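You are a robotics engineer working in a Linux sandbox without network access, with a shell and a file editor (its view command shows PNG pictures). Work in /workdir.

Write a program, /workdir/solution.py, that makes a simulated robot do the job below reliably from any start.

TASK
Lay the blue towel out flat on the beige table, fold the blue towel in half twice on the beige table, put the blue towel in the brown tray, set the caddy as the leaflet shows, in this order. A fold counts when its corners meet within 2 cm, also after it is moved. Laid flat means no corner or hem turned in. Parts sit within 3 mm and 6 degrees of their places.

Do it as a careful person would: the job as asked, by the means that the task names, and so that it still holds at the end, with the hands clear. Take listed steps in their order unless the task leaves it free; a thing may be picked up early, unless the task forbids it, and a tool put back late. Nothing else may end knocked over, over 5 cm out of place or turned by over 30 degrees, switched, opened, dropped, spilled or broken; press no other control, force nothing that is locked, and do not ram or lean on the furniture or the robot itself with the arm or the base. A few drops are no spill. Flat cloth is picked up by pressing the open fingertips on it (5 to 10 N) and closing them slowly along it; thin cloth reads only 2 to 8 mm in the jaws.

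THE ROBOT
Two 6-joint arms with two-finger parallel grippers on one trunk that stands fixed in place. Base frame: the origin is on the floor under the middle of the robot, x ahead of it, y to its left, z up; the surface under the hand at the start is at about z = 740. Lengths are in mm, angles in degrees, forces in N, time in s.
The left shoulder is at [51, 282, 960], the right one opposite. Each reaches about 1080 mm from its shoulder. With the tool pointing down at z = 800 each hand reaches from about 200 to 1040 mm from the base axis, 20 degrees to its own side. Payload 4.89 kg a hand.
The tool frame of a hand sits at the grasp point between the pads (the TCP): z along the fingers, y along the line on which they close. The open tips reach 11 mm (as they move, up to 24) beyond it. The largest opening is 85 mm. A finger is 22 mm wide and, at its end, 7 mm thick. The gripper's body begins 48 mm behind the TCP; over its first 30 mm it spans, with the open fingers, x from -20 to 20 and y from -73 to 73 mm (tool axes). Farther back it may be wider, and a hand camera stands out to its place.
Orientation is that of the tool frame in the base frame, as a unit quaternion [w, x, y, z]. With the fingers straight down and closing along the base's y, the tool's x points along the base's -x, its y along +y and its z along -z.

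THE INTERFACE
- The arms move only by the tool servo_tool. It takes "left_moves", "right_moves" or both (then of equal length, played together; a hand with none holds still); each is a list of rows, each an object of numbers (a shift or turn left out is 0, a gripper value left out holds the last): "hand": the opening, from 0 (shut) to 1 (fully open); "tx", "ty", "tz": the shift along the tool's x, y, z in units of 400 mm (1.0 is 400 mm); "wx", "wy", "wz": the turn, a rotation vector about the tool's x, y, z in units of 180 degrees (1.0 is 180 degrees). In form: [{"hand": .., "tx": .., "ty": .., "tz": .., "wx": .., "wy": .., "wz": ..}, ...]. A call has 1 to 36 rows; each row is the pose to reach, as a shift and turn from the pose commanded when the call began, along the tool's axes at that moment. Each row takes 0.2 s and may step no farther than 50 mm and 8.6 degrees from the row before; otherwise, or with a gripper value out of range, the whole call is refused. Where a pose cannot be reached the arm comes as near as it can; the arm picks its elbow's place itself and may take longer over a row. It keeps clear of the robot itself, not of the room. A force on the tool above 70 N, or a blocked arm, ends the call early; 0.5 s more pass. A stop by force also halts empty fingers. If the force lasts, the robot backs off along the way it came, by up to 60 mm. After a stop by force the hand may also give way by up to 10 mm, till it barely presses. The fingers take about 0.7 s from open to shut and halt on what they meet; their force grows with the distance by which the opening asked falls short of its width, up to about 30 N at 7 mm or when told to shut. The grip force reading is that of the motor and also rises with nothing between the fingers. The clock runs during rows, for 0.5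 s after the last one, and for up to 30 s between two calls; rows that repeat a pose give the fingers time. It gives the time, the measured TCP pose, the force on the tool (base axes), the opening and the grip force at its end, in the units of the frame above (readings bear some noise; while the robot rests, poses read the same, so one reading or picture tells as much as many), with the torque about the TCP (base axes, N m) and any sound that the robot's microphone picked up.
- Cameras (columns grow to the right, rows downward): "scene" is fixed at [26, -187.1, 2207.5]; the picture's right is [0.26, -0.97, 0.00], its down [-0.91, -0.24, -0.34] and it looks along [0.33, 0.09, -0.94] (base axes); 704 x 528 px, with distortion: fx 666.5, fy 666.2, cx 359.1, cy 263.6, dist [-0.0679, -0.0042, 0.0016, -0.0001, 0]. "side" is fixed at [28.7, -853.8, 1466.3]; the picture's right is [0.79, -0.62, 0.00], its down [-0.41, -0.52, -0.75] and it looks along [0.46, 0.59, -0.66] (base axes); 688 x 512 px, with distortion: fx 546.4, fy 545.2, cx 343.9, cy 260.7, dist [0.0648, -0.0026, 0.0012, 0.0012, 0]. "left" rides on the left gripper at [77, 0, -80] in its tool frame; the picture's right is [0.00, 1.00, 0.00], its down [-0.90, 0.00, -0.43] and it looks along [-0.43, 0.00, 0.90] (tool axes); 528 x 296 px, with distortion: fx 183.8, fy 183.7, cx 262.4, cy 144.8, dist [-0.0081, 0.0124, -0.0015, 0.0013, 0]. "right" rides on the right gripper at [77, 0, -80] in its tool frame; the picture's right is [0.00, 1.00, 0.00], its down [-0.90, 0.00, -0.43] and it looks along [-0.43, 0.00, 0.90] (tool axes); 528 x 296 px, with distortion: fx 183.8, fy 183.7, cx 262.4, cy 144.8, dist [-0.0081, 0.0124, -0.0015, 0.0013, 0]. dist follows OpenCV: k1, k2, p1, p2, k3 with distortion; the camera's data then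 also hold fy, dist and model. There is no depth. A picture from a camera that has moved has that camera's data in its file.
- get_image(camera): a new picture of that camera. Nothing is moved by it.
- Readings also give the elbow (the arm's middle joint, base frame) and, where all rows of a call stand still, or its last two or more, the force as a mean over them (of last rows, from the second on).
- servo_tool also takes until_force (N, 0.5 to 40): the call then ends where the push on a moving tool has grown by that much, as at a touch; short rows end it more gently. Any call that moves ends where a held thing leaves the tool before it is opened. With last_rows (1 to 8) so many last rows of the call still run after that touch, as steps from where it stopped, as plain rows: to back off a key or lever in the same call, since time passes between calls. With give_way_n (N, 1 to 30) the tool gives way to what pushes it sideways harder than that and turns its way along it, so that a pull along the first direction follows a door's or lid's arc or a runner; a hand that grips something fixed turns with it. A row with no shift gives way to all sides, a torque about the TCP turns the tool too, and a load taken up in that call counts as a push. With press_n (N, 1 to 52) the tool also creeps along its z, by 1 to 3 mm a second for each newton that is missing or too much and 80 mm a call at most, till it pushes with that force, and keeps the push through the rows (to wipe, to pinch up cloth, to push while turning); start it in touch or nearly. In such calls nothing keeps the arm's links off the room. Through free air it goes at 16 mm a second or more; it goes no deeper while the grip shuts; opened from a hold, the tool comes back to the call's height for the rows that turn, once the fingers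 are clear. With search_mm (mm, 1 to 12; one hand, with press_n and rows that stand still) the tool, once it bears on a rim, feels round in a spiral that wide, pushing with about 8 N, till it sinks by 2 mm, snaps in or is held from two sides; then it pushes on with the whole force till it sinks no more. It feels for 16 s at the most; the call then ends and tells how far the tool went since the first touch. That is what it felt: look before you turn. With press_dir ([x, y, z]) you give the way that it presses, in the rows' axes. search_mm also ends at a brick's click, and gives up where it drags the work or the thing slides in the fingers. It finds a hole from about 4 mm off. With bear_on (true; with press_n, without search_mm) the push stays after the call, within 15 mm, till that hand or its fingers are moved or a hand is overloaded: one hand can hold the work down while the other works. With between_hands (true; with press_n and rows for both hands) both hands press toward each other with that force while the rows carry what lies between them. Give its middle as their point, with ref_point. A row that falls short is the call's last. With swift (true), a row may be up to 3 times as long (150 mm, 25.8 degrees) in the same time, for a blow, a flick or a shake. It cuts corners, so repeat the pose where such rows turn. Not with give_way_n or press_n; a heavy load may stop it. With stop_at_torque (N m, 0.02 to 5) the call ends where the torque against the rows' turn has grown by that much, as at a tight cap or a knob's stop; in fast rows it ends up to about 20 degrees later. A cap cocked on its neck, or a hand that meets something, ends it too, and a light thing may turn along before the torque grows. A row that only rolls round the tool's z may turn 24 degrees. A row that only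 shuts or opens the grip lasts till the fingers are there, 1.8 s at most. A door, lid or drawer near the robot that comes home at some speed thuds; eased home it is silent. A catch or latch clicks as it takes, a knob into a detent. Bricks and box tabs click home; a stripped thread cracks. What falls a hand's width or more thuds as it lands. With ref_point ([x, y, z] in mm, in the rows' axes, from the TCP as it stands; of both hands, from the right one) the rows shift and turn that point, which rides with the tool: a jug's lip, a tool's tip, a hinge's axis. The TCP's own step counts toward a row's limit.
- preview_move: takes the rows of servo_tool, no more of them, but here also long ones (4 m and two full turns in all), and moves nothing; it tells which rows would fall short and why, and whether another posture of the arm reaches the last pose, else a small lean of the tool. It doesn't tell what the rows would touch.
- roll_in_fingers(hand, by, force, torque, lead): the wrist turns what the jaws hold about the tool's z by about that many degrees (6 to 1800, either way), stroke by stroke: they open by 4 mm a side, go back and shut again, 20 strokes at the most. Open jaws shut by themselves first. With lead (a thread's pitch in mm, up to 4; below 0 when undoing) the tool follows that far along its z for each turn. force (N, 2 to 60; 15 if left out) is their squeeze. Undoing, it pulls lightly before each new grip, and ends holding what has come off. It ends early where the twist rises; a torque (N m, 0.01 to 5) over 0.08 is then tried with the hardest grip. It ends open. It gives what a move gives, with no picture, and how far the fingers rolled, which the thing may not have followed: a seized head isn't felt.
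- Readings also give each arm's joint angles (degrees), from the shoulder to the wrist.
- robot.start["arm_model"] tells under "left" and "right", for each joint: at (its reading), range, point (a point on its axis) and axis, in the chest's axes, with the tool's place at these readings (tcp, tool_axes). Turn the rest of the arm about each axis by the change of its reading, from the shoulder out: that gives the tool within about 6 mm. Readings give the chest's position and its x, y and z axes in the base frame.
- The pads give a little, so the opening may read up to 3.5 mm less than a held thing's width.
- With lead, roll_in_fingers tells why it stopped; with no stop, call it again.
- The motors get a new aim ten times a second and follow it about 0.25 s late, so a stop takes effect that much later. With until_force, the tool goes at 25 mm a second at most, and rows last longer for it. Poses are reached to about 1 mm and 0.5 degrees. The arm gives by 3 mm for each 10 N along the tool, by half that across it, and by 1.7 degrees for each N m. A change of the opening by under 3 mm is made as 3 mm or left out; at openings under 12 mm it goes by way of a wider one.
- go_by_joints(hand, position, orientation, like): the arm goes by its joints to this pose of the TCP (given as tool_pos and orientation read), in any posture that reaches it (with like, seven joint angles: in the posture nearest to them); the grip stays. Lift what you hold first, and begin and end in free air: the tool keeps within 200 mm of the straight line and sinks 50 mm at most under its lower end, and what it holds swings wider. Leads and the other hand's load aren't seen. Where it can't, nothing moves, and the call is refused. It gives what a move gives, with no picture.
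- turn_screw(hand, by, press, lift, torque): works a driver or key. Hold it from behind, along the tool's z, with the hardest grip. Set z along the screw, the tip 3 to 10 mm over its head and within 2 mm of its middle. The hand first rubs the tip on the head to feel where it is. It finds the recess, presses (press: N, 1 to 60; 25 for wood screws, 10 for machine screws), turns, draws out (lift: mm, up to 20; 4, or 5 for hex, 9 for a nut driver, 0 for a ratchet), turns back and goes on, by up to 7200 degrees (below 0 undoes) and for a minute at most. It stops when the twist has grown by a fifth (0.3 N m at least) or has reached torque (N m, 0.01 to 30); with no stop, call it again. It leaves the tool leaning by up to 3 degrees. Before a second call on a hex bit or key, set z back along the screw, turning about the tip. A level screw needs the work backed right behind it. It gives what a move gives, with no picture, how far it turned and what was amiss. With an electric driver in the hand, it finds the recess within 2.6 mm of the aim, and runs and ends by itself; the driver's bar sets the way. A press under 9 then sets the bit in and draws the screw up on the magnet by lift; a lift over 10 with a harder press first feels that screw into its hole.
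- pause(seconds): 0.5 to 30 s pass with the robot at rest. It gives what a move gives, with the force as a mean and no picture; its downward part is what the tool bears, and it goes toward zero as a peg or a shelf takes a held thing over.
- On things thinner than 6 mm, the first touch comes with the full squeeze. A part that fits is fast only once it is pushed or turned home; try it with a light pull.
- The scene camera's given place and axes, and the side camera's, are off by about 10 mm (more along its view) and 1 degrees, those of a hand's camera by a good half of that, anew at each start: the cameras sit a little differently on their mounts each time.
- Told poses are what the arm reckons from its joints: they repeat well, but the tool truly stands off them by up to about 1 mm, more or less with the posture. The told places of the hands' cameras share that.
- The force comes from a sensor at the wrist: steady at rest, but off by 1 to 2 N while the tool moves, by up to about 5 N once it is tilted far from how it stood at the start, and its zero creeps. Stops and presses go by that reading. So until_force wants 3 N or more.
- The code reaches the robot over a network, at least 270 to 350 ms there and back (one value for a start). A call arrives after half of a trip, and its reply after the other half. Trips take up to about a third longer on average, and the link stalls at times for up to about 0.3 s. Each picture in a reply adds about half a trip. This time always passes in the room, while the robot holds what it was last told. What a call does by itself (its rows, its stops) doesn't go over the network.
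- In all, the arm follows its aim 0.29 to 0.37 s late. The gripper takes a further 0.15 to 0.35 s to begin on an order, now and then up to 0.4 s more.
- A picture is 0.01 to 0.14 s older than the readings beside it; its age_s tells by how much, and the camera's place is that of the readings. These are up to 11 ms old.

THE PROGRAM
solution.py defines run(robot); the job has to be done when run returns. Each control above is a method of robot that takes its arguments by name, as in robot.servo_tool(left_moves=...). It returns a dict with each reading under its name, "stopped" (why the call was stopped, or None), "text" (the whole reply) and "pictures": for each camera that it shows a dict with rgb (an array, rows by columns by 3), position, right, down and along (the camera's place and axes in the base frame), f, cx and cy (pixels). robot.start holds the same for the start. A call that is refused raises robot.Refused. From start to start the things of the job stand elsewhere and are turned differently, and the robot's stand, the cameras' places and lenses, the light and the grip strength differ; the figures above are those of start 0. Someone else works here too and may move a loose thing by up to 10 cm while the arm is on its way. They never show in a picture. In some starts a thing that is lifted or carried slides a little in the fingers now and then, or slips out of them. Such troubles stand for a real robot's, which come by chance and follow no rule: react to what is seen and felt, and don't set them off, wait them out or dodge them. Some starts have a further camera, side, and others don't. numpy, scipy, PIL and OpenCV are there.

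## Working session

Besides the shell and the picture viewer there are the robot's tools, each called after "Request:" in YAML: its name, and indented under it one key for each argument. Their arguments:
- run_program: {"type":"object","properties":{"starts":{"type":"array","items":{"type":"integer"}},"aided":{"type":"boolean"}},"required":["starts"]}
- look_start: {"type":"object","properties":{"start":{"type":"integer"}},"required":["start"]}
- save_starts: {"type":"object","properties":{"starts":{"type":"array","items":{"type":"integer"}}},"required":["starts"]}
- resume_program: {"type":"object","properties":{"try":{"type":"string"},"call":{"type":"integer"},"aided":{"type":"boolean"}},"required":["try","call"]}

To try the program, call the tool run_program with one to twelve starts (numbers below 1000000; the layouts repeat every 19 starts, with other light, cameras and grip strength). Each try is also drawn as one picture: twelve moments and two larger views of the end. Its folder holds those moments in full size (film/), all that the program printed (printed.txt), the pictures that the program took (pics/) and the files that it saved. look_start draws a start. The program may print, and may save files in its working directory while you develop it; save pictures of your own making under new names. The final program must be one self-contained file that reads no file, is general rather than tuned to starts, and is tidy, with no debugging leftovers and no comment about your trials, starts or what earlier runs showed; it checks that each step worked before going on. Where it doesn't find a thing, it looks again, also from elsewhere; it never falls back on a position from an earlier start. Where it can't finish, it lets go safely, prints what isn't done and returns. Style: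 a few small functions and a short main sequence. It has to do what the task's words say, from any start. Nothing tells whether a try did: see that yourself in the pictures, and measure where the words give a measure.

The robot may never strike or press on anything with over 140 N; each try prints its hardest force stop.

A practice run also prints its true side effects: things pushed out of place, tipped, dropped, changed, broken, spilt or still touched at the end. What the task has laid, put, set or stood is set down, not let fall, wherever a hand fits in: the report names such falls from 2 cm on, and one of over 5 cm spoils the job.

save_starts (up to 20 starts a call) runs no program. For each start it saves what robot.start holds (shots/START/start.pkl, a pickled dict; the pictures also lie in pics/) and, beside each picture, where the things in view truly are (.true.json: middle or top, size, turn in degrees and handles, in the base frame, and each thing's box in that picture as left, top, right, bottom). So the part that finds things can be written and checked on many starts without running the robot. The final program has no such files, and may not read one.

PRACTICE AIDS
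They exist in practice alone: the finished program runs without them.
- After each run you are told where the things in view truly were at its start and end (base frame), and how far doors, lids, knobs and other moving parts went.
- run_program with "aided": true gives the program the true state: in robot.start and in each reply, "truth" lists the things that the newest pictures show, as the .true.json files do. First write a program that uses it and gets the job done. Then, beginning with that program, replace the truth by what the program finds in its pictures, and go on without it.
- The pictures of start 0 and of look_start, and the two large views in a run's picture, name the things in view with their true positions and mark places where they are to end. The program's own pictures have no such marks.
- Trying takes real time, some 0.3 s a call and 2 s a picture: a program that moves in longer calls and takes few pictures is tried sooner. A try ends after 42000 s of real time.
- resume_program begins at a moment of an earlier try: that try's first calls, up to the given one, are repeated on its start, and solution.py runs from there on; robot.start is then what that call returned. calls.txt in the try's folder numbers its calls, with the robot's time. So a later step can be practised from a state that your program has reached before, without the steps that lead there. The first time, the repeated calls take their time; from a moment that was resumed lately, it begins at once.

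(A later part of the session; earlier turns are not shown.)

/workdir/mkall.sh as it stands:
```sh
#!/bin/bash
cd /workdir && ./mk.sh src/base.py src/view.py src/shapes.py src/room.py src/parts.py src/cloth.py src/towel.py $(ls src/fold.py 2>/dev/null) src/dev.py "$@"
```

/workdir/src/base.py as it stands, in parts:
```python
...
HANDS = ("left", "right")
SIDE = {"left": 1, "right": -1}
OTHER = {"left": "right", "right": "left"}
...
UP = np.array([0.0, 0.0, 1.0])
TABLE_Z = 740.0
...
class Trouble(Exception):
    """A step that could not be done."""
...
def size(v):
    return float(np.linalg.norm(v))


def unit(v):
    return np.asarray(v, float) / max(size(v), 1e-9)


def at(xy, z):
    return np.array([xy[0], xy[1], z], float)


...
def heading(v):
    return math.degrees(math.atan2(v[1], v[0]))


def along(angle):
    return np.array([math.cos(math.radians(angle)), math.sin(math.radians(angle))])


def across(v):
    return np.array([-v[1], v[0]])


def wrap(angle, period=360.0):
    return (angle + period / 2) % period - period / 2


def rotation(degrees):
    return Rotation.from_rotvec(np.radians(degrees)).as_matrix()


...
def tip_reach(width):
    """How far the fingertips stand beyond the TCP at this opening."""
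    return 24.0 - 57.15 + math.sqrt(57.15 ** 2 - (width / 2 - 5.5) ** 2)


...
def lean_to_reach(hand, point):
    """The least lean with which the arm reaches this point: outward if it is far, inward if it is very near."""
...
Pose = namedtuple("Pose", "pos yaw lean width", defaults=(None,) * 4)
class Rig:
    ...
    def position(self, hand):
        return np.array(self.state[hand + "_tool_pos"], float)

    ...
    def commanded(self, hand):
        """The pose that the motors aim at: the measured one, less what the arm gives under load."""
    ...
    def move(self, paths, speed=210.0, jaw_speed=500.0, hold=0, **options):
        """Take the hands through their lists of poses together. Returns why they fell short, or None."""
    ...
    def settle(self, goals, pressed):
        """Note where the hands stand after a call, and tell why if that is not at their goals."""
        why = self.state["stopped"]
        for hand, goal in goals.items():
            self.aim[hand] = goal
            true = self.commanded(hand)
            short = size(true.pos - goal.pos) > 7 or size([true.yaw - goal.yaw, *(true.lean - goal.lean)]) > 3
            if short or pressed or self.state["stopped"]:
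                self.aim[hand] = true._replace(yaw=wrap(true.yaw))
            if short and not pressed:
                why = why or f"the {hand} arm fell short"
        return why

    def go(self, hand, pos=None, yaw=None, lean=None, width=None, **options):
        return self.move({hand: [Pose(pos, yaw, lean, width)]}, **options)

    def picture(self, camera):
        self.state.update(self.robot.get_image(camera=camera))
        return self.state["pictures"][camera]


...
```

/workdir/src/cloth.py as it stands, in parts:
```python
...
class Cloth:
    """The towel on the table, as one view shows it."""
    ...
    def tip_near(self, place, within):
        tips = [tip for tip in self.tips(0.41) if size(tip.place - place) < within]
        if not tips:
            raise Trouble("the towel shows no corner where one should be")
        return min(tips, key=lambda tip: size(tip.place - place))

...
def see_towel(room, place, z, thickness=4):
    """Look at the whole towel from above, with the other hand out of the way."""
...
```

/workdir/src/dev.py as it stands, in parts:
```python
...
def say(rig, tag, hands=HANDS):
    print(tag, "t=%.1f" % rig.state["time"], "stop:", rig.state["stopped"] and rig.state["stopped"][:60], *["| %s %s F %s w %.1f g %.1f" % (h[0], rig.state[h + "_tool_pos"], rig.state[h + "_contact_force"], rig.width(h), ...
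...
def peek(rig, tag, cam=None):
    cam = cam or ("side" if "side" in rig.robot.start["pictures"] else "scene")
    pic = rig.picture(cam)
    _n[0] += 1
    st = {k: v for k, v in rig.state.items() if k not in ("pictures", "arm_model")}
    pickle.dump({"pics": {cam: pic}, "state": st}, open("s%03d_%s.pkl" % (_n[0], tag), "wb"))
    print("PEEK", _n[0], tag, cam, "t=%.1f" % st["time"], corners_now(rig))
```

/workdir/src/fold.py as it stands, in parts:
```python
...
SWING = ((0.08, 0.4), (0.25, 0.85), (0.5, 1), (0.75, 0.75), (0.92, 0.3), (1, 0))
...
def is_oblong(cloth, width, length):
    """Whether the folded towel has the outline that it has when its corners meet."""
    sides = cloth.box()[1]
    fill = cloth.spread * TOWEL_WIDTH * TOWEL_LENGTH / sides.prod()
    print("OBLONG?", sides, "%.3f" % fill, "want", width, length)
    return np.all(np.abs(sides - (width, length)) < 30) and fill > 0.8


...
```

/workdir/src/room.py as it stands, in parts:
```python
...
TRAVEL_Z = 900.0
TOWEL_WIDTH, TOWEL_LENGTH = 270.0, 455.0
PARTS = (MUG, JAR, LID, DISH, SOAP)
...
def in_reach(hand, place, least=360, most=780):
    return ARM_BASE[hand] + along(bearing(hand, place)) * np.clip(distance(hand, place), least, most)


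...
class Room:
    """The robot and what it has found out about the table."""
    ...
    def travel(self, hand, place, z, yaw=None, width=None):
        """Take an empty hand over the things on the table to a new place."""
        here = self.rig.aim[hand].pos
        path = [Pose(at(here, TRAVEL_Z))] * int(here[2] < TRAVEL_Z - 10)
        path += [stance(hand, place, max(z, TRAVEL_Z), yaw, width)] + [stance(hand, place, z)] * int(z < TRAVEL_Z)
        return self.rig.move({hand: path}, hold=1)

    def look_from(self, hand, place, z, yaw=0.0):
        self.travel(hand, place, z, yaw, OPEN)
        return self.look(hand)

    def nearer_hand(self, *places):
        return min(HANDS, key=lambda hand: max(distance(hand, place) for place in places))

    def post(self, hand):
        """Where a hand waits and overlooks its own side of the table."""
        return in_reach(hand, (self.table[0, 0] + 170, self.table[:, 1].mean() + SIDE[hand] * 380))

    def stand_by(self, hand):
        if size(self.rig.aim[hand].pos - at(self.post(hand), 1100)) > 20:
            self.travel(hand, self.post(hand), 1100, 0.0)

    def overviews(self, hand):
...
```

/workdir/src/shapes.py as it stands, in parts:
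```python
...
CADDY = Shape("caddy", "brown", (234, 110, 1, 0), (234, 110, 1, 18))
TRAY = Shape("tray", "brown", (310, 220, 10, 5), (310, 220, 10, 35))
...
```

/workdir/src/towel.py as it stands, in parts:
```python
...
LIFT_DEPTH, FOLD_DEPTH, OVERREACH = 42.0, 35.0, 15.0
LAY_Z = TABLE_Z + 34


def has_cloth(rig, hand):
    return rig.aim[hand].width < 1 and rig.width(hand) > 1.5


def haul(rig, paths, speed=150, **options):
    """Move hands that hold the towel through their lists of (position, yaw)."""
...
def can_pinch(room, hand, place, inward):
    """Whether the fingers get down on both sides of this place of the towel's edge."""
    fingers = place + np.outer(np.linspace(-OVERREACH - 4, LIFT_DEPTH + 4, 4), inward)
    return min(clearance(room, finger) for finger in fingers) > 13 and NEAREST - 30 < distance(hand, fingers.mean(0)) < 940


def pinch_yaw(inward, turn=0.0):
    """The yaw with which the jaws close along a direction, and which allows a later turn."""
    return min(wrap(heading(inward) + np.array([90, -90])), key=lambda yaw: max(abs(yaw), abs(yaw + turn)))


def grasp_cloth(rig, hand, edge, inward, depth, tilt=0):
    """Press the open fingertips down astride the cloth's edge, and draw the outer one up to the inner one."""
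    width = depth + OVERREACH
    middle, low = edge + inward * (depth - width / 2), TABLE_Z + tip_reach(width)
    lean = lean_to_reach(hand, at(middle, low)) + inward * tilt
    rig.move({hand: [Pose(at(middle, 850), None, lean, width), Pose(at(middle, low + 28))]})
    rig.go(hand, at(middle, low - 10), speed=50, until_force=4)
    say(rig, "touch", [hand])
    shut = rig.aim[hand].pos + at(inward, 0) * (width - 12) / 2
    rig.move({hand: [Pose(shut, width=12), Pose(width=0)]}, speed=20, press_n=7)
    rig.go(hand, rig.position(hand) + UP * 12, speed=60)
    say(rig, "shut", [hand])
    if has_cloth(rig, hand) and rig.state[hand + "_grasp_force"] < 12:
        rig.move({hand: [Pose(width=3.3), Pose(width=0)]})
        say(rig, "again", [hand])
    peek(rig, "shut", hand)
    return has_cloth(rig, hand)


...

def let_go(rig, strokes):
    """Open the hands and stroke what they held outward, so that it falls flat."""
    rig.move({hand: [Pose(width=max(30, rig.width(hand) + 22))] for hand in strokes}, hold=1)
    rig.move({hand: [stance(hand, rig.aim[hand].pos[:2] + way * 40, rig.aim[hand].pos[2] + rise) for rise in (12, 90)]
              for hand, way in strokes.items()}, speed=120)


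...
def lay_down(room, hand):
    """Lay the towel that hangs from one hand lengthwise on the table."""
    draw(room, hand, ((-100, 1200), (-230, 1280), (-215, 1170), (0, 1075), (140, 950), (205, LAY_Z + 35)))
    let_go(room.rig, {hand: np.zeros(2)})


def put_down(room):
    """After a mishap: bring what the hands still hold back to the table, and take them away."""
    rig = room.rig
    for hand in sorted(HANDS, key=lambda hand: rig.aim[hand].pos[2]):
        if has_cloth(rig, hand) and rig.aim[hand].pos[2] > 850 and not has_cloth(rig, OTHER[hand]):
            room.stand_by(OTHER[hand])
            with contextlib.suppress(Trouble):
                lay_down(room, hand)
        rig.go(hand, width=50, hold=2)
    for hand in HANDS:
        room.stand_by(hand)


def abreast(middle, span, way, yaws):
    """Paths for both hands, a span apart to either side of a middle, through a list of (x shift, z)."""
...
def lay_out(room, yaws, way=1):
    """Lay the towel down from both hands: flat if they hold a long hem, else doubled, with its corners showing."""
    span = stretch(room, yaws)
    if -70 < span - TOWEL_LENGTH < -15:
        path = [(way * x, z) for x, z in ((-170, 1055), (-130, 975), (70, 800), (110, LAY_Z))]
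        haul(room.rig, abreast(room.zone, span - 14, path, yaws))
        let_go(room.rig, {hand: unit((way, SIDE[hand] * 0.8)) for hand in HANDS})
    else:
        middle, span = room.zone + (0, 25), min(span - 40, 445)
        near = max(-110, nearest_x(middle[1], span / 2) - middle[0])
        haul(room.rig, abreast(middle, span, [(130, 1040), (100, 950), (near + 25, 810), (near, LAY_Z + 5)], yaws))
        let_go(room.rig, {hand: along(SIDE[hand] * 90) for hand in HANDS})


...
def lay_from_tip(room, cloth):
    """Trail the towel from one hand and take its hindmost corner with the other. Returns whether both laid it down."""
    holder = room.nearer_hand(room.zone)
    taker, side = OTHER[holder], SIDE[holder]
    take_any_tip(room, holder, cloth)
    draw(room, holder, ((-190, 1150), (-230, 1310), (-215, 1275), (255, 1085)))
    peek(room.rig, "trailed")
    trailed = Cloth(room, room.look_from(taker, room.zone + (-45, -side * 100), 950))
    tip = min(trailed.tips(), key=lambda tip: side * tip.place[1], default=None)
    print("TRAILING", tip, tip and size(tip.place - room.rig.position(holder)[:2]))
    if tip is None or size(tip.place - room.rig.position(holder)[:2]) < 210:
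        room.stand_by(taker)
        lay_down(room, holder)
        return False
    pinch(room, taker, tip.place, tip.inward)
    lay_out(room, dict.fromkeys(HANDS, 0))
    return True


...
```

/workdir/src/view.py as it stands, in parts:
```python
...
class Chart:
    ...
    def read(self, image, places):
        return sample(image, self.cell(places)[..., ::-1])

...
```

View /workdir/v/a.png

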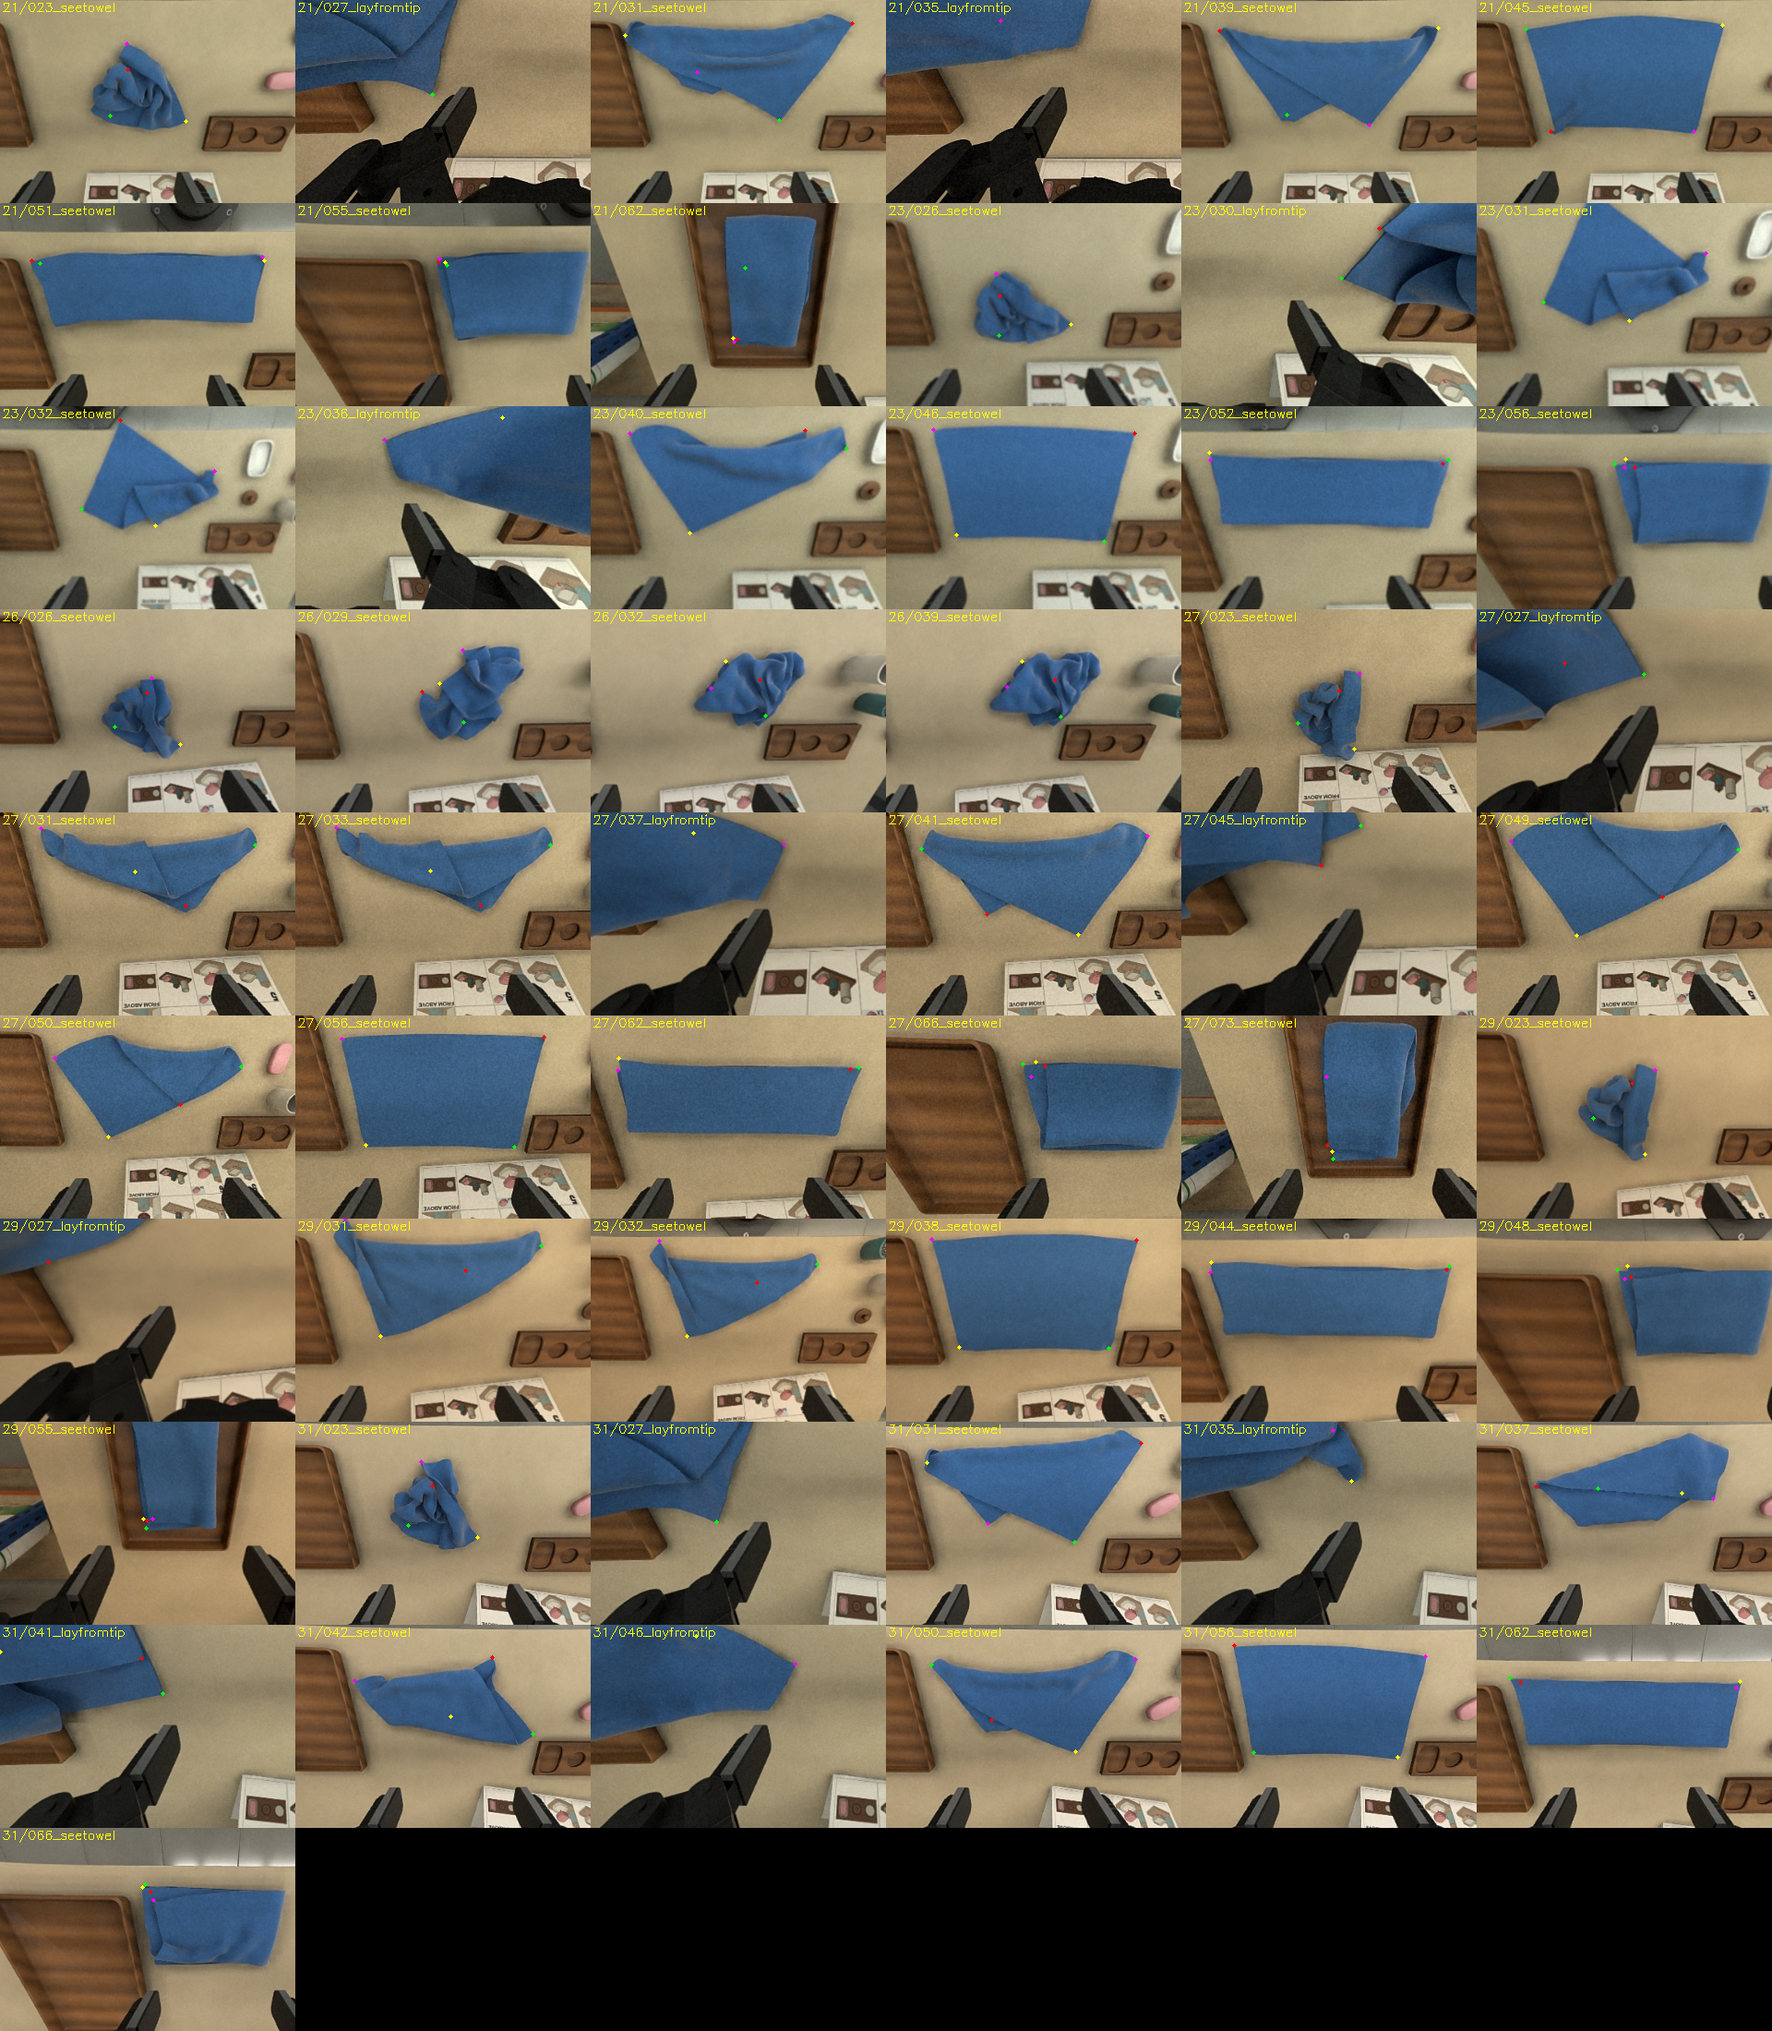

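```bash
cd /workdir && for k in 21 23 27 29 31; do echo == $k; awk '/FLAT\?/{buf=""} {buf=buf"\n"$0} END{print buf}' runs/013_start$k/log.txt | grep -E "^PEEK|seetowel|^touch" | sed -E 's/stop: [^|]*//; s/PEEK |LOOK //; s/ F \[[^]]*\]//' | cut -c1-125 | tail -n +5; done
```

```text
== 21
50 over right t=342.3 ('(359,-428,775) (326,-429,751) (318,23,743) (354,16,764)', 0.48)
51 seetowel right t=353.8 ('(319,-444,747) (325,-432,744) (318,18,743) (312,3,762)', 0.5)
touch t=361.6 | r [373.0, 13.3, 765.4] w 50.4 g 0.6
53 shut right t=371.5 ('(317,-441,747) (323,-430,743) (331,4,780) (313,-13,783)', 0.49)
54 over right t=377.8 ('(317,-444,747) (323,-433,744) (337,-399,800) (318,-423,789)', 0.26)
55 seetowel right t=383.5 ('(317,-444,746) (323,-433,743) (318,-427,766) (313,-440,751)', 0.26)
touch t=394.0 | r [373.8, -430.0, 770.0] w 50.4 g 0.2
58 shut right t=397.6 ('(334,-440,755) (334,-429,756) (316,-407,789) (326,-439,765)', 0.25)
59 hung right t=405.4 ('(364,-610,996) (340,-610,841) (307,-637,1023) (361,-611,1004)', 0.09)
60 hung side t=405.4 ('(364,-610,996) (340,-609,841) (307,-637,1023) (361,-611,1004)', 0.09)
61 laid right t=411.1 ('(566,-613,748) (425,-611,751) (545,-635,784) (565,-608,759)', 0.23)
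62 seetowel right t=419.0 ('(570,-634,748) (424,-611,751) (559,-640,765) (575,-640,751)', 0.26)
== 23
51 over right t=346.6 ('(377,538,744) (406,526,790) (417,76,773) (368,82,743)', 0.5)
52 seetowel left t=359.6 ('(377,540,743) (370,546,747) (355,93,752) (367,85,743)', 0.51)
touch t=367.5 | l [426.8, 532.4, 764.5] w 50.4 g 0.8
54 shut left t=372.0 ('(387,532,764) (383,539,768) (354,97,752) (366,89,743)', 0.49)
55 over left t=378.2 ('(376,136,783) (372,146,789) (354,91,750) (367,84,743)', 0.26)
56 seetowel left t=384.8 ('(365,108,766) (360,76,762) (354,90,749) (366,83,743)', 0.27)
touch t=394.7 | r [422.5, 90.1, 769.7] w 50.0 g 0.8
59 shut right t=398.4 ('(370,120,781) (366,116,801) (357,106,779) (371,90,766)', 0.24)
== 27
61 over right t=405.4 ('(312,-71,754) (353,-71,762) (347,-523,762) (313,-523,743)', 0.49)
62 seetowel right t=417.2 ('(310,-65,746) (307,-56,756) (290,-504,754) (311,-518,743)', 0.51)
touch t=425.2 | r [362.6, -73.1, 764.7] w 50.3 g 0.9
64 shut right t=429.5 ('(319,-78,766) (318,-67,767) (290,-503,754) (311,-518,743)', 0.48)
65 over right t=435.8 ('(302,-476,780) (301,-459,784) (291,-508,754) (311,-522,743)', 0.27)
66 seetowel right t=442.3 ('(295,-492,759) (293,-525,759) (290,-509,748) (311,-523,743)', 0.27)
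touch t=453.0 | r [352.3, -509.4, 768.7] w 50.3 g 1.3
69 shut right t=457.5 ('(296,-483,780) (301,-500,800) (294,-502,774) (316,-503,772)', 0.24)
70 hung right t=465.4 ('(275,-743,1013) (294,-730,1041) (296,-739,1018) (304,-749,861)', 0.09)
71 hung side t=465.4 ('(276,-743,1013) (294,-730,1041) (296,-739,1018) (308,-748,861)', 0.09)
72 laid right t=471.3 ('(495,-741,781) (499,-729,806) (506,-736,782) (379,-737,748)', 0.24)
73 seetowel right t=479.8 ('(507,-745,759) (539,-736,758) (526,-739,749) (379,-738,748)', 0.26)
== 29
43 over right t=281.8 ('(374,128,743) (423,125,768) (405,-326,780) (373,-329,745)', 0.49)
44 seetowel right t=294.1 ('(373,126,743) (366,123,752) (356,-323,746) (373,-331,743)', 0.51)
touch t=302.0 | r [424.4, 115.0, 765.2] w 50.4 g 0.6
46 shut right t=306.5 ('(382,95,754) (375,111,766) (353,-317,746) (371,-327,743)', 0.49)
47 over right t=312.7 ('(370,-276,770) (360,-276,784) (353,-322,746) (371,-331,743)', 0.26)
48 seetowel right t=319.1 ('(368,-311,771) (358,-333,759) (353,-322,746) (371,-331,743)', 0.26)
touch t=329.7 | r [420.6, -319.9, 769.0] w 50.4 g 1.3
51 shut right t=333.4 ('(376,-281,789) (359,-306,793) (354,-317,767) (377,-319,768)', 0.24)
52 hung right t=341.3 ('(362,-529,1023) (367,-535,1039) (385,-545,1017) (401,-524,1010)', 0.07)
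53 hung side t=341.3 ('(362,-529,1023) (368,-535,1039) (386,-545,1017) (401,-524,1010)', 0.07)
54 laid right t=347.4 ('(571,-525,789) (591,-537,803) (603,-544,779) (615,-526,750)', 0.25)
55 seetowel right t=355.8 ('(605,-533,776) (629,-539,763) (614,-545,751) (615,-526,748)', 0.26)
== 31
61 over right t=421.4 ('(611,-379,750) (652,-378,762) (669,68,766) (619,73,743)', 0.49)
62 seetowel right t=433.2 ('(610,-380,743) (601,-386,761) (606,66,755) (617,70,743)', 0.51)
touch t=441.0 | r [665.4, 57.8, 764.9] w 50.5 g 0.4
64 shut right t=445.3 ('(609,-377,743) (601,-381,761) (612,49,788) (637,64,755)', 0.49)
65 over right t=451.5 ('(609,-384,743) (600,-388,760) (603,-366,798) (621,-343,782)', 0.25)
66 seetowel right t=457.1 ('(609,-384,743) (598,-389,750) (601,-392,755) (620,-372,771)', 0.25)
```

```bash
cd /workdir && python3 - <<'E'
import subprocess
E
python3 show.py 013_start27 left,right,side,scene 63,64,65,68,69,70,71,72 4 480
```

```text
(no output)
```

View /workdir/v/a.png

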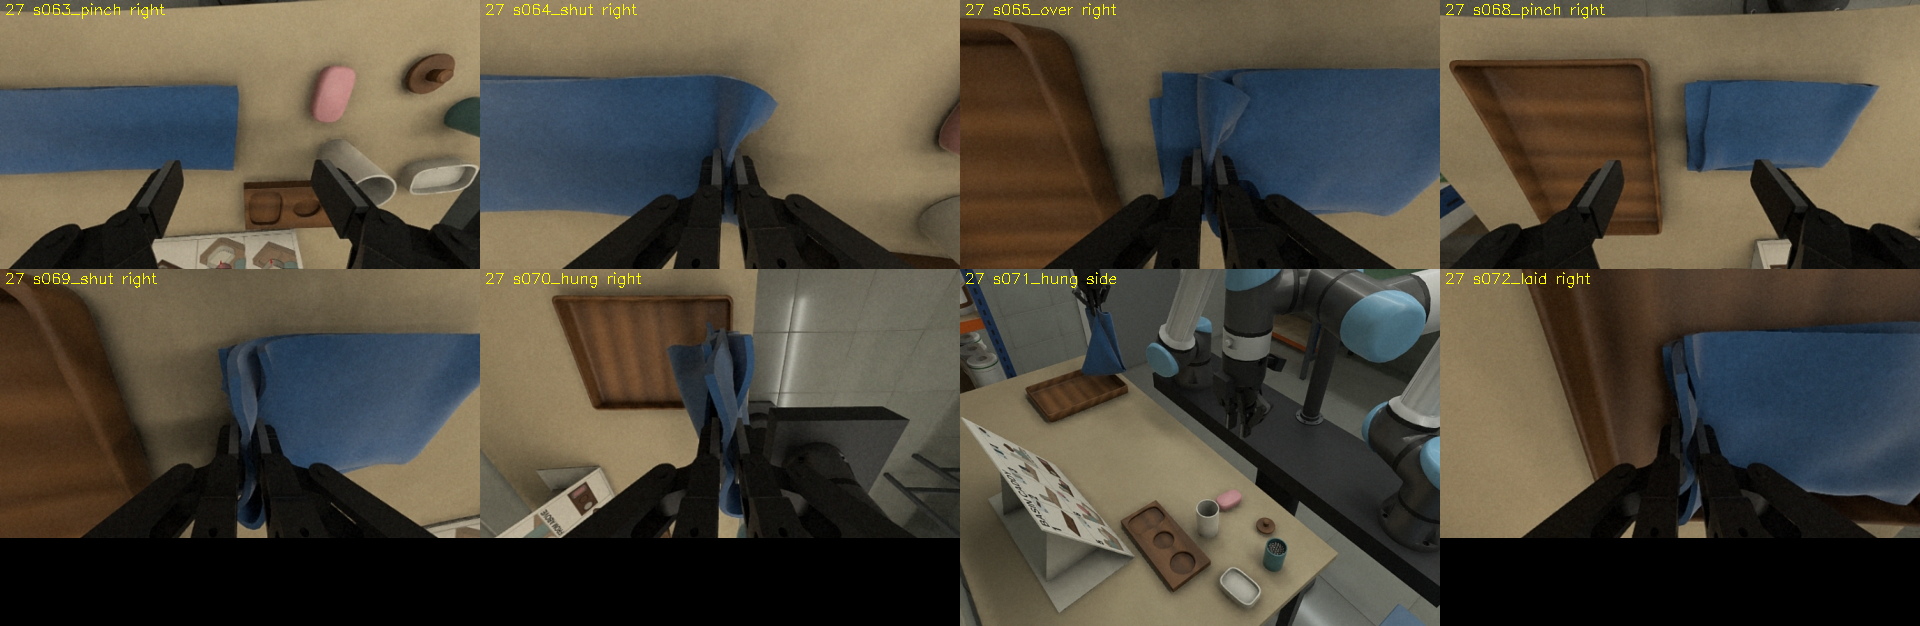

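```bash
cd /workdir && head -5 runs/013_start27/calls.txt | cut -c1-200; for p in 21:306.7 23:304.8 27:373.6 29:240.4 31:391.4 21:383.5 29:319.1; do k=${p%:*}; t=${p#*:}; echo $k $(grep -F " $t" runs/013_start$k/calls.txt | cut -c1-100); done
```

```text
1 0.2 s get_image
2 2.9 s servo_tool
3 4.2 s servo_tool
4 4.6 s get_image
5 5.3 s get_image
21 146 306.7 s servo_tool
23 148 304.8 s servo_tool
27 181 373.6 s servo_tool
29 118 240.4 s servo_tool
31 185 391.4 s servo_tool
21 181 383.5 s servo_tool
29 153 319.1 s servo_tool
```

```bash
cd /workdir && python3 - <<'E'
s=open('src/base.py').read()
old=s[s.index("        why = self.state[\"stopped\"]\n        for hand, goal in goals.items():"):s.index("    def go(self")]
new='''        why = self.state["stopped"]
        for hand in HANDS:
            goal = self.aim[hand] = goals.get(hand, self.aim[hand])
            true = self.commanded(hand)
            short = size(true.pos - goal.pos) > 7 or size([true.yaw - goal.yaw, *(true.lean - goal.lean)]) > 3
            if short or hand in goals and (pressed or self.state["stopped"]):
                self.aim[hand] = true._replace(yaw=wrap(true.yaw))
            if short and hand in goals and not pressed:
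                why = why or f"the {hand} arm fell short"
        return why

    def reach(self, paths, **options):
        """Move through free air, where falling short is a trouble."""
        why = self.move(paths, **options)
        if why:
            raise Trouble(why)

'''
s=s.replace(old,new)
open('src/base.py','w').write(s)

s=open('src/room.py').read()
s=s.replace("return self.rig.move({hand: path}, hold=1)","self.rig.reach({hand: path}, hold=1)")
s=s.replace('''        """Where a hand waits and overlooks its own side of the table."""''','''        """Where a hand overlooks its own side of the table."""''')
s=s.replace('''        if size(self.rig.aim[hand].pos - at(self.post(hand), 1100)) > 20:
            self.travel(hand, self.post(hand), 1100, 0.0)
''','''        """Take a hand out of the other one's way."""
        place = in_reach(hand, (430, self.table[:, 1].mean() + SIDE[hand] * 530), 330)
        if size(self.rig.aim[hand].pos - at(place, 1050)) > 20:
            self.travel(hand, place, 1050, 0.0)
''')
open('src/room.py','w').write(s)

s=open('src/towel.py').read()
s=s.replace("rig.move({hand: [Pose(at(middle, 850), None, lean, width), Pose(at(middle, low + 28))]})","rig.reach({hand: [Pose(at(middle, 850), None, lean, width), Pose(at(middle, low + 28))]})")
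s=s.replace('''        if has_cloth(rig, hand) and rig.aim[hand].pos[2] > 850 and not has_cloth(rig, OTHER[hand]):
            room.stand_by(OTHER[hand])
            with contextlib.suppress(Trouble):
                lay_down(room, hand)
''','''        if has_cloth(rig, hand) and rig.aim[hand].pos[2] > 850 and not has_cloth(rig, OTHER[hand]):
            with contextlib.suppress(Trouble):
                lay_down(room, hand)
''')
s=s.replace('''    """Lay the towel that hangs from one hand lengthwise on the table."""
''','''    """Lay the towel that hangs from one hand lengthwise on the table."""
    room.stand_by(OTHER[hand])
''')
s=s.replace('''        room.stand_by(taker)
        lay_down(room, holder)''','''        lay_down(room, holder)''')
s=s.replace('''    for hand in HANDS:
        room.stand_by(hand)

''','''    for hand in HANDS:
        with contextlib.suppress(Trouble):
            room.stand_by(hand)

''')
s=s.replace("middle, span = room.zone + (0, 25), min(span - 40, 445)","middle, span = room.zone + (0, 32), min(span - 40, 415)")
open('src/towel.py','w').write(s)
E
cat > mkresume.py <<'E'
# mkresume.py RUN:TIME ... -> exp/states.py with the room's knowledge at these moments
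import sys,glob,pickle,numpy as np
out={}
for a in sys.argv[1:]:
    run,t=a.split(':'); t=float(t); d={'mounts':{}}
    for f in sorted(glob.glob(f'runs/{run}/s[0-9]*.pkl')):
        s=pickle.load(open(f,'rb'))
        if s['state']['time']>t+0.05: break
        if 'mount' in s:
            d['mounts'][list(s['pics'])[0]]=s['mount'].tolist()
            if s['zone'] is not None: d.update(zone=s['zone'].tolist(),table=s['table'].tolist(),poses={k:(np.asarray(p).tolist(),float(z)) for k,(p,z) in s['poses'].items()})
    out[t]=d
open('exp/states.py','w').write('\n\nSTATES = %r\n'%out+'''
def restore(robot):
    room = Room(robot)
    t = min(STATES, key=lambda t: abs(t - robot.start["time"]))
    d = STATES[t]
    room.mounts = {h: np.array(m) for h, m in d["mounts"].items()}
    room.zone, room.table = np.array(d["zone"]), np.array(d["table"])
    for shape in (CADDY, TRAY, *PARTS):
        room.poses[shape], room.feet[shape] = np.array(d["poses"][shape.name][0]), d["poses"][shape.name][1]
    return room, t
''')
E
python3 mkresume.py 013_start21:306.7 013_start23:304.8 013_start27:373.6 013_start29:240.4 013_start31:391.4 013_start21:383.5 013_start29:319.1; wc exp/states.py
```

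```text
  13  487 6697 exp/states.py
```

```bash
cd /workdir && python3 - <<'E'
s=open('src/towel.py').read()
old=s[s.index("def grasp_cloth("):s.index("def let_go(")]
new='''def astride(hand, spot_on_cloth, inward, width, thickness):
    """The pose with the inner fingertip on a spot of the cloth, and the outer one on the table beside it."""
    lean = lean_to_reach(hand, at(spot_on_cloth, LAY_Z)) + inward * min(math.degrees(thickness / (width + 7)), MAX_TILT)
    to_tip = rotation([lean[1], -lean[0], 0]) @ at(inward * width / 2, -tip_reach(width))
    return Pose(at(spot_on_cloth, TABLE_Z + thickness) - to_tip, None, lean, width)


def grasp_cloth(rig, hand, edge, inward, depth, layers=1):
    """Press the open fingertips down astride the cloth's edge, and draw the outer one up to the inner one."""
    first, *rest = (astride(hand, edge + inward * depth, inward, width, layers * LAYER)
                    for width in np.linspace(depth + OVERREACH, 6 + 6 * layers, 4))
    rig.reach({hand: [first._replace(pos=at(first.pos, 850)), Pose(first.pos + UP * 25)]})
    rig.go(hand, first.pos - UP * 12, speed=50, until_force=4)
    say(rig, "touch %.1f" % (rig.position(hand)[2] - first.pos[2]), [hand])
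    rest = [pose._replace(pos=pose.pos + rig.aim[hand].pos - first.pos) for pose in rest]
    rig.move({hand: [*rest, Pose(width=0)]}, speed=22, press_n=7)
    rig.go(hand, rig.position(hand) + UP * 12, speed=60)
    say(rig, "shut", [hand])
    if has_cloth(rig, hand) and rig.state[hand + "_grasp_force"] < 12:
        rig.move({hand: [Pose(width=3.3), Pose(width=0)]})
        say(rig, "again", [hand])
    peek(rig, "shut", hand)
    return has_cloth(rig, hand)


def pinch(room, hand, corner, inward, turn=0.0, shift=np.zeros(2), depth=LIFT_DEPTH, layers=1):
    """Look closely at a corner of the towel, and pinch the edge there or this far from it."""
    if not can_pinch(room, hand, corner + shift, inward):
        raise Trouble("there is no room for the fingers at the towel's edge")
    for _ in range(3):
        view = room.look_from(hand, corner + shift / 2, TRAVEL_Z, pinch_yaw(inward, turn))
        edge = Cloth(room, view, TABLE_Z + layers * LAYER).tip_near(corner, 35).place + shift
        if grasp_cloth(room.rig, hand, edge, inward, depth, layers):
            return
        let_go(room.rig, {hand: -inward / 2})
    raise Trouble("the fingers catch no cloth")


'''
s=s.replace(old,new).replace("LAY_Z = TABLE_Z + 34\n","LAY_Z = TABLE_Z + 34\nLAYER, MAX_TILT = 3.3, 24.0\n")
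open('src/towel.py','w').write(s)
E
cat > exp/e10.py <<'E'


def fold(room, grips, peak, rise, layers, depth, short, taut):
    rig, paths, ways = room.rig, {}, {}
    for hand, (corner, goal, shift) in grips.items():
        ways[hand] = unit(goal - corner)
        pinch(room, hand, corner, ways[hand], 0, shift, depth, layers)
        start, end = rig.aim[hand].pos, goal + shift - ways[hand] * short
        paths[hand] = [(at(start[:2] + (end - start[:2]) * run - unit(shift) * taut * up, start[2] + rise * run + peak * up), None) for run, up in SWING]
    haul(rig, paths, speed=120, hold=1)
    peek(rig, "over", hand)
    let_go(rig, {hand: way / 2 for hand, way in ways.items()})


def f1(room, corners, short=41, taut=5):
    near, far = corners
    inward = unit(far[1] - far[0]) * 28
    fold(room, {"left": (far[1], near[1], -inward), "right": (far[0], near[0], inward)}, 65, 8, 1, 35, short, taut)
    strip = see_towel(room, (3 * near + far).mean(0) / 4, 1030, 7)
    is_oblong(strip, TOWEL_WIDTH / 2, TOWEL_LENGTH)
    return strip.corners()


def f2(room, corners, shift=25, depth=40, short=36):
    near, far = corners
    hand = room.nearer_hand(*near)
    room.stand_by(OTHER[hand])
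    fold(room, {hand: (near[1], near[0], unit(far[1] - near[1]) * shift)}, 120, 14, 2, depth, short, 0)
    packet = see_towel(room, (3 * corners[:, 0] + corners[:, 1]).mean(0) / 4, 960, 12)
    is_oblong(packet, TOWEL_WIDTH / 2, TOWEL_LENGTH / 2)
    return packet.corners()


def flat_pinch(room, hand, place, yaw, width, press=7):
    rig = room.rig
    room.travel(hand, place, 900, yaw, width)
    low = TABLE_Z + 13 + tip_reach(width)
    rig.go(hand, at(place, low + 22))
    rig.go(hand, at(place, low - 12), speed=50, until_force=4)
    say(rig, "touch", [hand])
    rig.move({hand: [Pose(width=24), Pose(width=0)]}, jaw_speed=40, press_n=press)
    rig.go(hand, rig.position(hand) + UP * 12, speed=60)
    say(rig, "shut", [hand])
    peek(rig, "shut", hand)


def tray_in(room, corners, variant, depth=60, shift=55):
    rig, (near, far) = room.rig, corners
    hand, inward = room.nearer_hand(near[0], room.poses[TRAY]), unit(near[1] - near[0])
    room.stand_by(OTHER[hand])
    tray = room.poses[TRAY]
    way = along(wrap(tray[2], 180))
    turn = wrap(heading(-way) - heading(inward))
    edge = near[0] + unit(far[0] - near[0]) * shift
    if variant == 1:
        pinch(room, hand, near[0], inward, turn, edge - near[0], depth, 4)
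    elif variant == 2:
        flat_pinch(room, hand, edge + inward * depth, pinch_yaw(inward, turn), 70)
    else:
        flat_pinch(room, hand, edge + inward * depth, pinch_yaw(across(inward), turn), 85)
    here, yaw = rig.aim[hand].pos, rig.aim[hand].yaw + turn
    haul(rig, {hand: [(here + at(inward * run, up), None) for run, up in ((10, 60), (60, 150), (120, 220))]})
    haul(rig, {hand: [(at(tray[:2] - way * 120, 1010), yaw)]}, hold=2)
    peek(rig, "hung", hand)
    peek(rig, "hung")
    haul(rig, {hand: [(at(tray[:2] + way * run, z), None) for run, z in ((-115, 945), (-80, 915), (25, 830), (113 - depth, LAY_Z + 18))]}, speed=100)
    peek(rig, "laid", hand)
    rig.go(hand, width=70, jaw_speed=100, hold=1)
    peek(rig, "opened", hand)
    rig.move({hand: [Pose(rig.aim[hand].pos + at(way * 12, rise)) for rise in (10, 90)]}, speed=100)
    packet = see_towel(room, tray[:2], 980, 17)
    is_oblong(packet, TOWEL_WIDTH / 2, TOWEL_LENGTH / 2)
E
cat > exp/r.py <<'E'


def run(robot):
    room, t = restore(robot)
    try:
        corners = see_towel(room, room.zone, 1120).corners()
        if t == 373.6:
            tray_in(room, f2(room, f1(room, corners), 25, 40, 36), 1)
        if t == 240.4:
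            tray_in(room, f2(room, f1(room, corners), 25, 50, 46), 2, 50)
        if t == 304.8:
            tray_in(room, f2(room, f1(room, corners), 45, 45, 41), 3, 55, 65)
    except Trouble:
        pass
E
./mkall.sh exp/states.py exp/e10.py exp/r.py
```

```text
1309 /workdir/solution.py
```

Request:
resume_program:
  try: "013_start27"
  call: 181
  aided: true

```text
start 27: the program ran to its end; ended at 447 s after 37 calls; force stops 0; side effects: none; picture: runs/014_start27/film.png
truly, at the start (base frame, mm): blue towel middle [515.0, -273.0, 764.0], its own corners [[449.0, -251.0, 743.0], [538.0, -364.0, 748.0], [625.0, -196.0, 743.0], [407.0, -203.0, 743.0]], 24% lying open; beige table top [578.0, -300.0, 740.0], turned -90.0 degrees; brown tray top [418.0, -680.0, 745.0], turned -90.0 degrees; tooth mug middle [427.0, 100.0, 784.0], turned -172.0 degrees; bud jar middle [343.0, 38.0, 775.0], turned -153.0 degrees; jar lid middle [306.0, 189.0, 754.0], turned 161.0 degrees; guest soap dish middle [472.0, 269.0, 751.0], turned -172.0 degrees; pink guest soap middle [395.0, -56.0, 752.0], turned 84.0 degrees; basin caddy middle [538.0, 65.0, 749.0], turned -90.0 degrees; towel tray middle [418.0, -680.0, 757.0], turned -90.0 degrees; leaflet middle [724.0, -150.0, 873.0], turned -86.0 degrees
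truly, at the end (base frame, mm): blue towel middle [366.0, -428.0, 752.0], its own corners [[309.0, -535.0, 761.0], [308.0, -553.0, 758.0], [309.0, -535.0, 749.0], [306.0, -532.0, 743.0]], 27% lying open; beige table top [578.0, -300.0, 740.0], turned -90.0 degrees; brown tray top [418.0, -680.0, 745.0], turned -90.0 degrees; tooth mug middle [427.0, 100.0, 784.0], turned -172.0 degrees; bud jar middle [364.0, 270.0, 775.0], turned -154.0 degrees; jar lid middle [306.0, 189.0, 754.0], turned 161.0 degrees; guest soap dish middle [472.0, 269.0, 751.0], turned -172.0 degrees; pink guest soap middle [325.0, 69.0, 752.0], turned 84.0 degrees; towel tray middle [418.0, -680.0, 757.0], turned -90.0 degrees; basin caddy middle [538.0, 65.0, 749.0], turned -90.0 degrees
```

Request:
resume_program:
  try: "013_start29"
  call: 118
  aided: true

```text
start 29: the program ran to its end; ended at 354 s after 55 calls; force stops 0; side effects: none; picture: runs/015_start29/film.png
truly, at the start (base frame, mm): blue towel middle [538.0, -129.0, 763.0], its own corners [[468.0, -106.0, 743.0], [558.0, -212.0, 743.0], [668.0, -65.0, 743.0], [437.0, -50.0, 751.0]], 25% lying open; beige table top [678.0, -100.0, 740.0], turned -90.0 degrees; brown tray top [518.0, -480.0, 745.0], turned -90.0 degrees; tooth mug middle [534.0, 100.0, 784.0], turned 86.0 degrees; bud jar middle [352.0, 281.0, 775.0], turned 167.0 degrees; jar lid middle [527.0, 320.0, 754.0], turned -74.0 degrees; guest soap dish middle [511.0, 427.0, 751.0], turned -64.0 degrees; pink guest soap middle [411.0, 189.0, 752.0], turned -180.0 degrees; basin caddy middle [638.0, 265.0, 749.0], turned -90.0 degrees; towel tray middle [518.0, -480.0, 757.0], turned -90.0 degrees; leaflet middle [862.0,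 64.0, 873.0], turned -81.0 degrees
truly, at the end (base frame, mm): blue towel middle [533.0, -477.0, 761.0], its own corners [[631.0, -541.0, 782.0], [640.0, -522.0, 748.0], [629.0, -535.0, 749.0], [604.0, -504.0, 748.0]], 24% lying open; beige table top [678.0, -100.0, 740.0], turned -90.0 degrees; brown tray top [518.0, -480.0, 745.0], turned -90.0 degrees; tooth mug middle [435.0, 335.0, 784.0], turned 86.0 degrees; bud jar middle [352.0, 281.0, 775.0], turned 167.0 degrees; jar lid middle [527.0, 320.0, 754.0], turned -74.0 degrees; guest soap dish middle [511.0, 427.0, 751.0], turned -64.0 degrees; pink guest soap middle [393.0, 456.0, 752.0], turned -179.0 degrees; towel tray middle [518.0, -480.0, 757.0], turned -90.0 degrees; basin caddy middle [638.0, 265.0, 749.0], turned -90.0 degrees
```

Request:
resume_program:
  try: "013_start23"
  call: 148
  aided: true

```text
start 23: the program ran to its end; ended at 377 s after 37 calls; force stops 0; side effects: none; picture: runs/016_start23/film.png
truly, at the start (base frame, mm): blue towel middle [581.0, 265.0, 761.0], its own corners [[536.0, 234.0, 743.0], [657.0, 224.0, 743.0], [618.0, 439.0, 744.0], [477.0, 231.0, 759.0]], 30% lying open; beige table top [678.0, 300.0, 740.0], turned -90.0 degrees; brown tray top [518.0, -80.0, 745.0], turned -90.0 degrees; tooth mug middle [533.0, 773.0, 784.0], turned 172.0 degrees; bud jar middle [510.0, 664.0, 775.0], turned -164.0 degrees; jar lid middle [407.0, 509.0, 754.0], turned -88.0 degrees; guest soap dish middle [388.0, 605.0, 751.0], turned -89.0 degrees; pink guest soap middle [431.0, 784.0, 752.0], turned 49.0 degrees; towel tray middle [518.0, -80.0, 757.0], turned -90.0 degrees
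truly, at the end (base frame, mm): blue towel middle [433.0, 187.0, 753.0], its own corners [[374.0, 82.0, 765.0], [377.0, 66.0, 759.0], [367.0, 83.0, 749.0], [366.0, 81.0, 743.0]], 27% lying open; beige table top [678.0, 300.0, 740.0], turned -90.0 degrees; brown tray top [518.0, -80.0, 745.0], turned -90.0 degrees; tooth mug middle [533.0, 773.0, 784.0], turned 172.0 degrees; bud jar middle [476.0, 878.0, 775.0], turned -164.0 degrees; jar lid middle [500.0, 658.0, 754.0], turned -88.0 degrees; guest soap dish middle [390.0, 652.0, 751.0], turned -88.0 degrees; pink guest soap middle [423.0, 798.0, 752.0], turned 60.0 degrees; towel tray middle [518.0, -80.0, 757.0], turned -90.0 degrees
```

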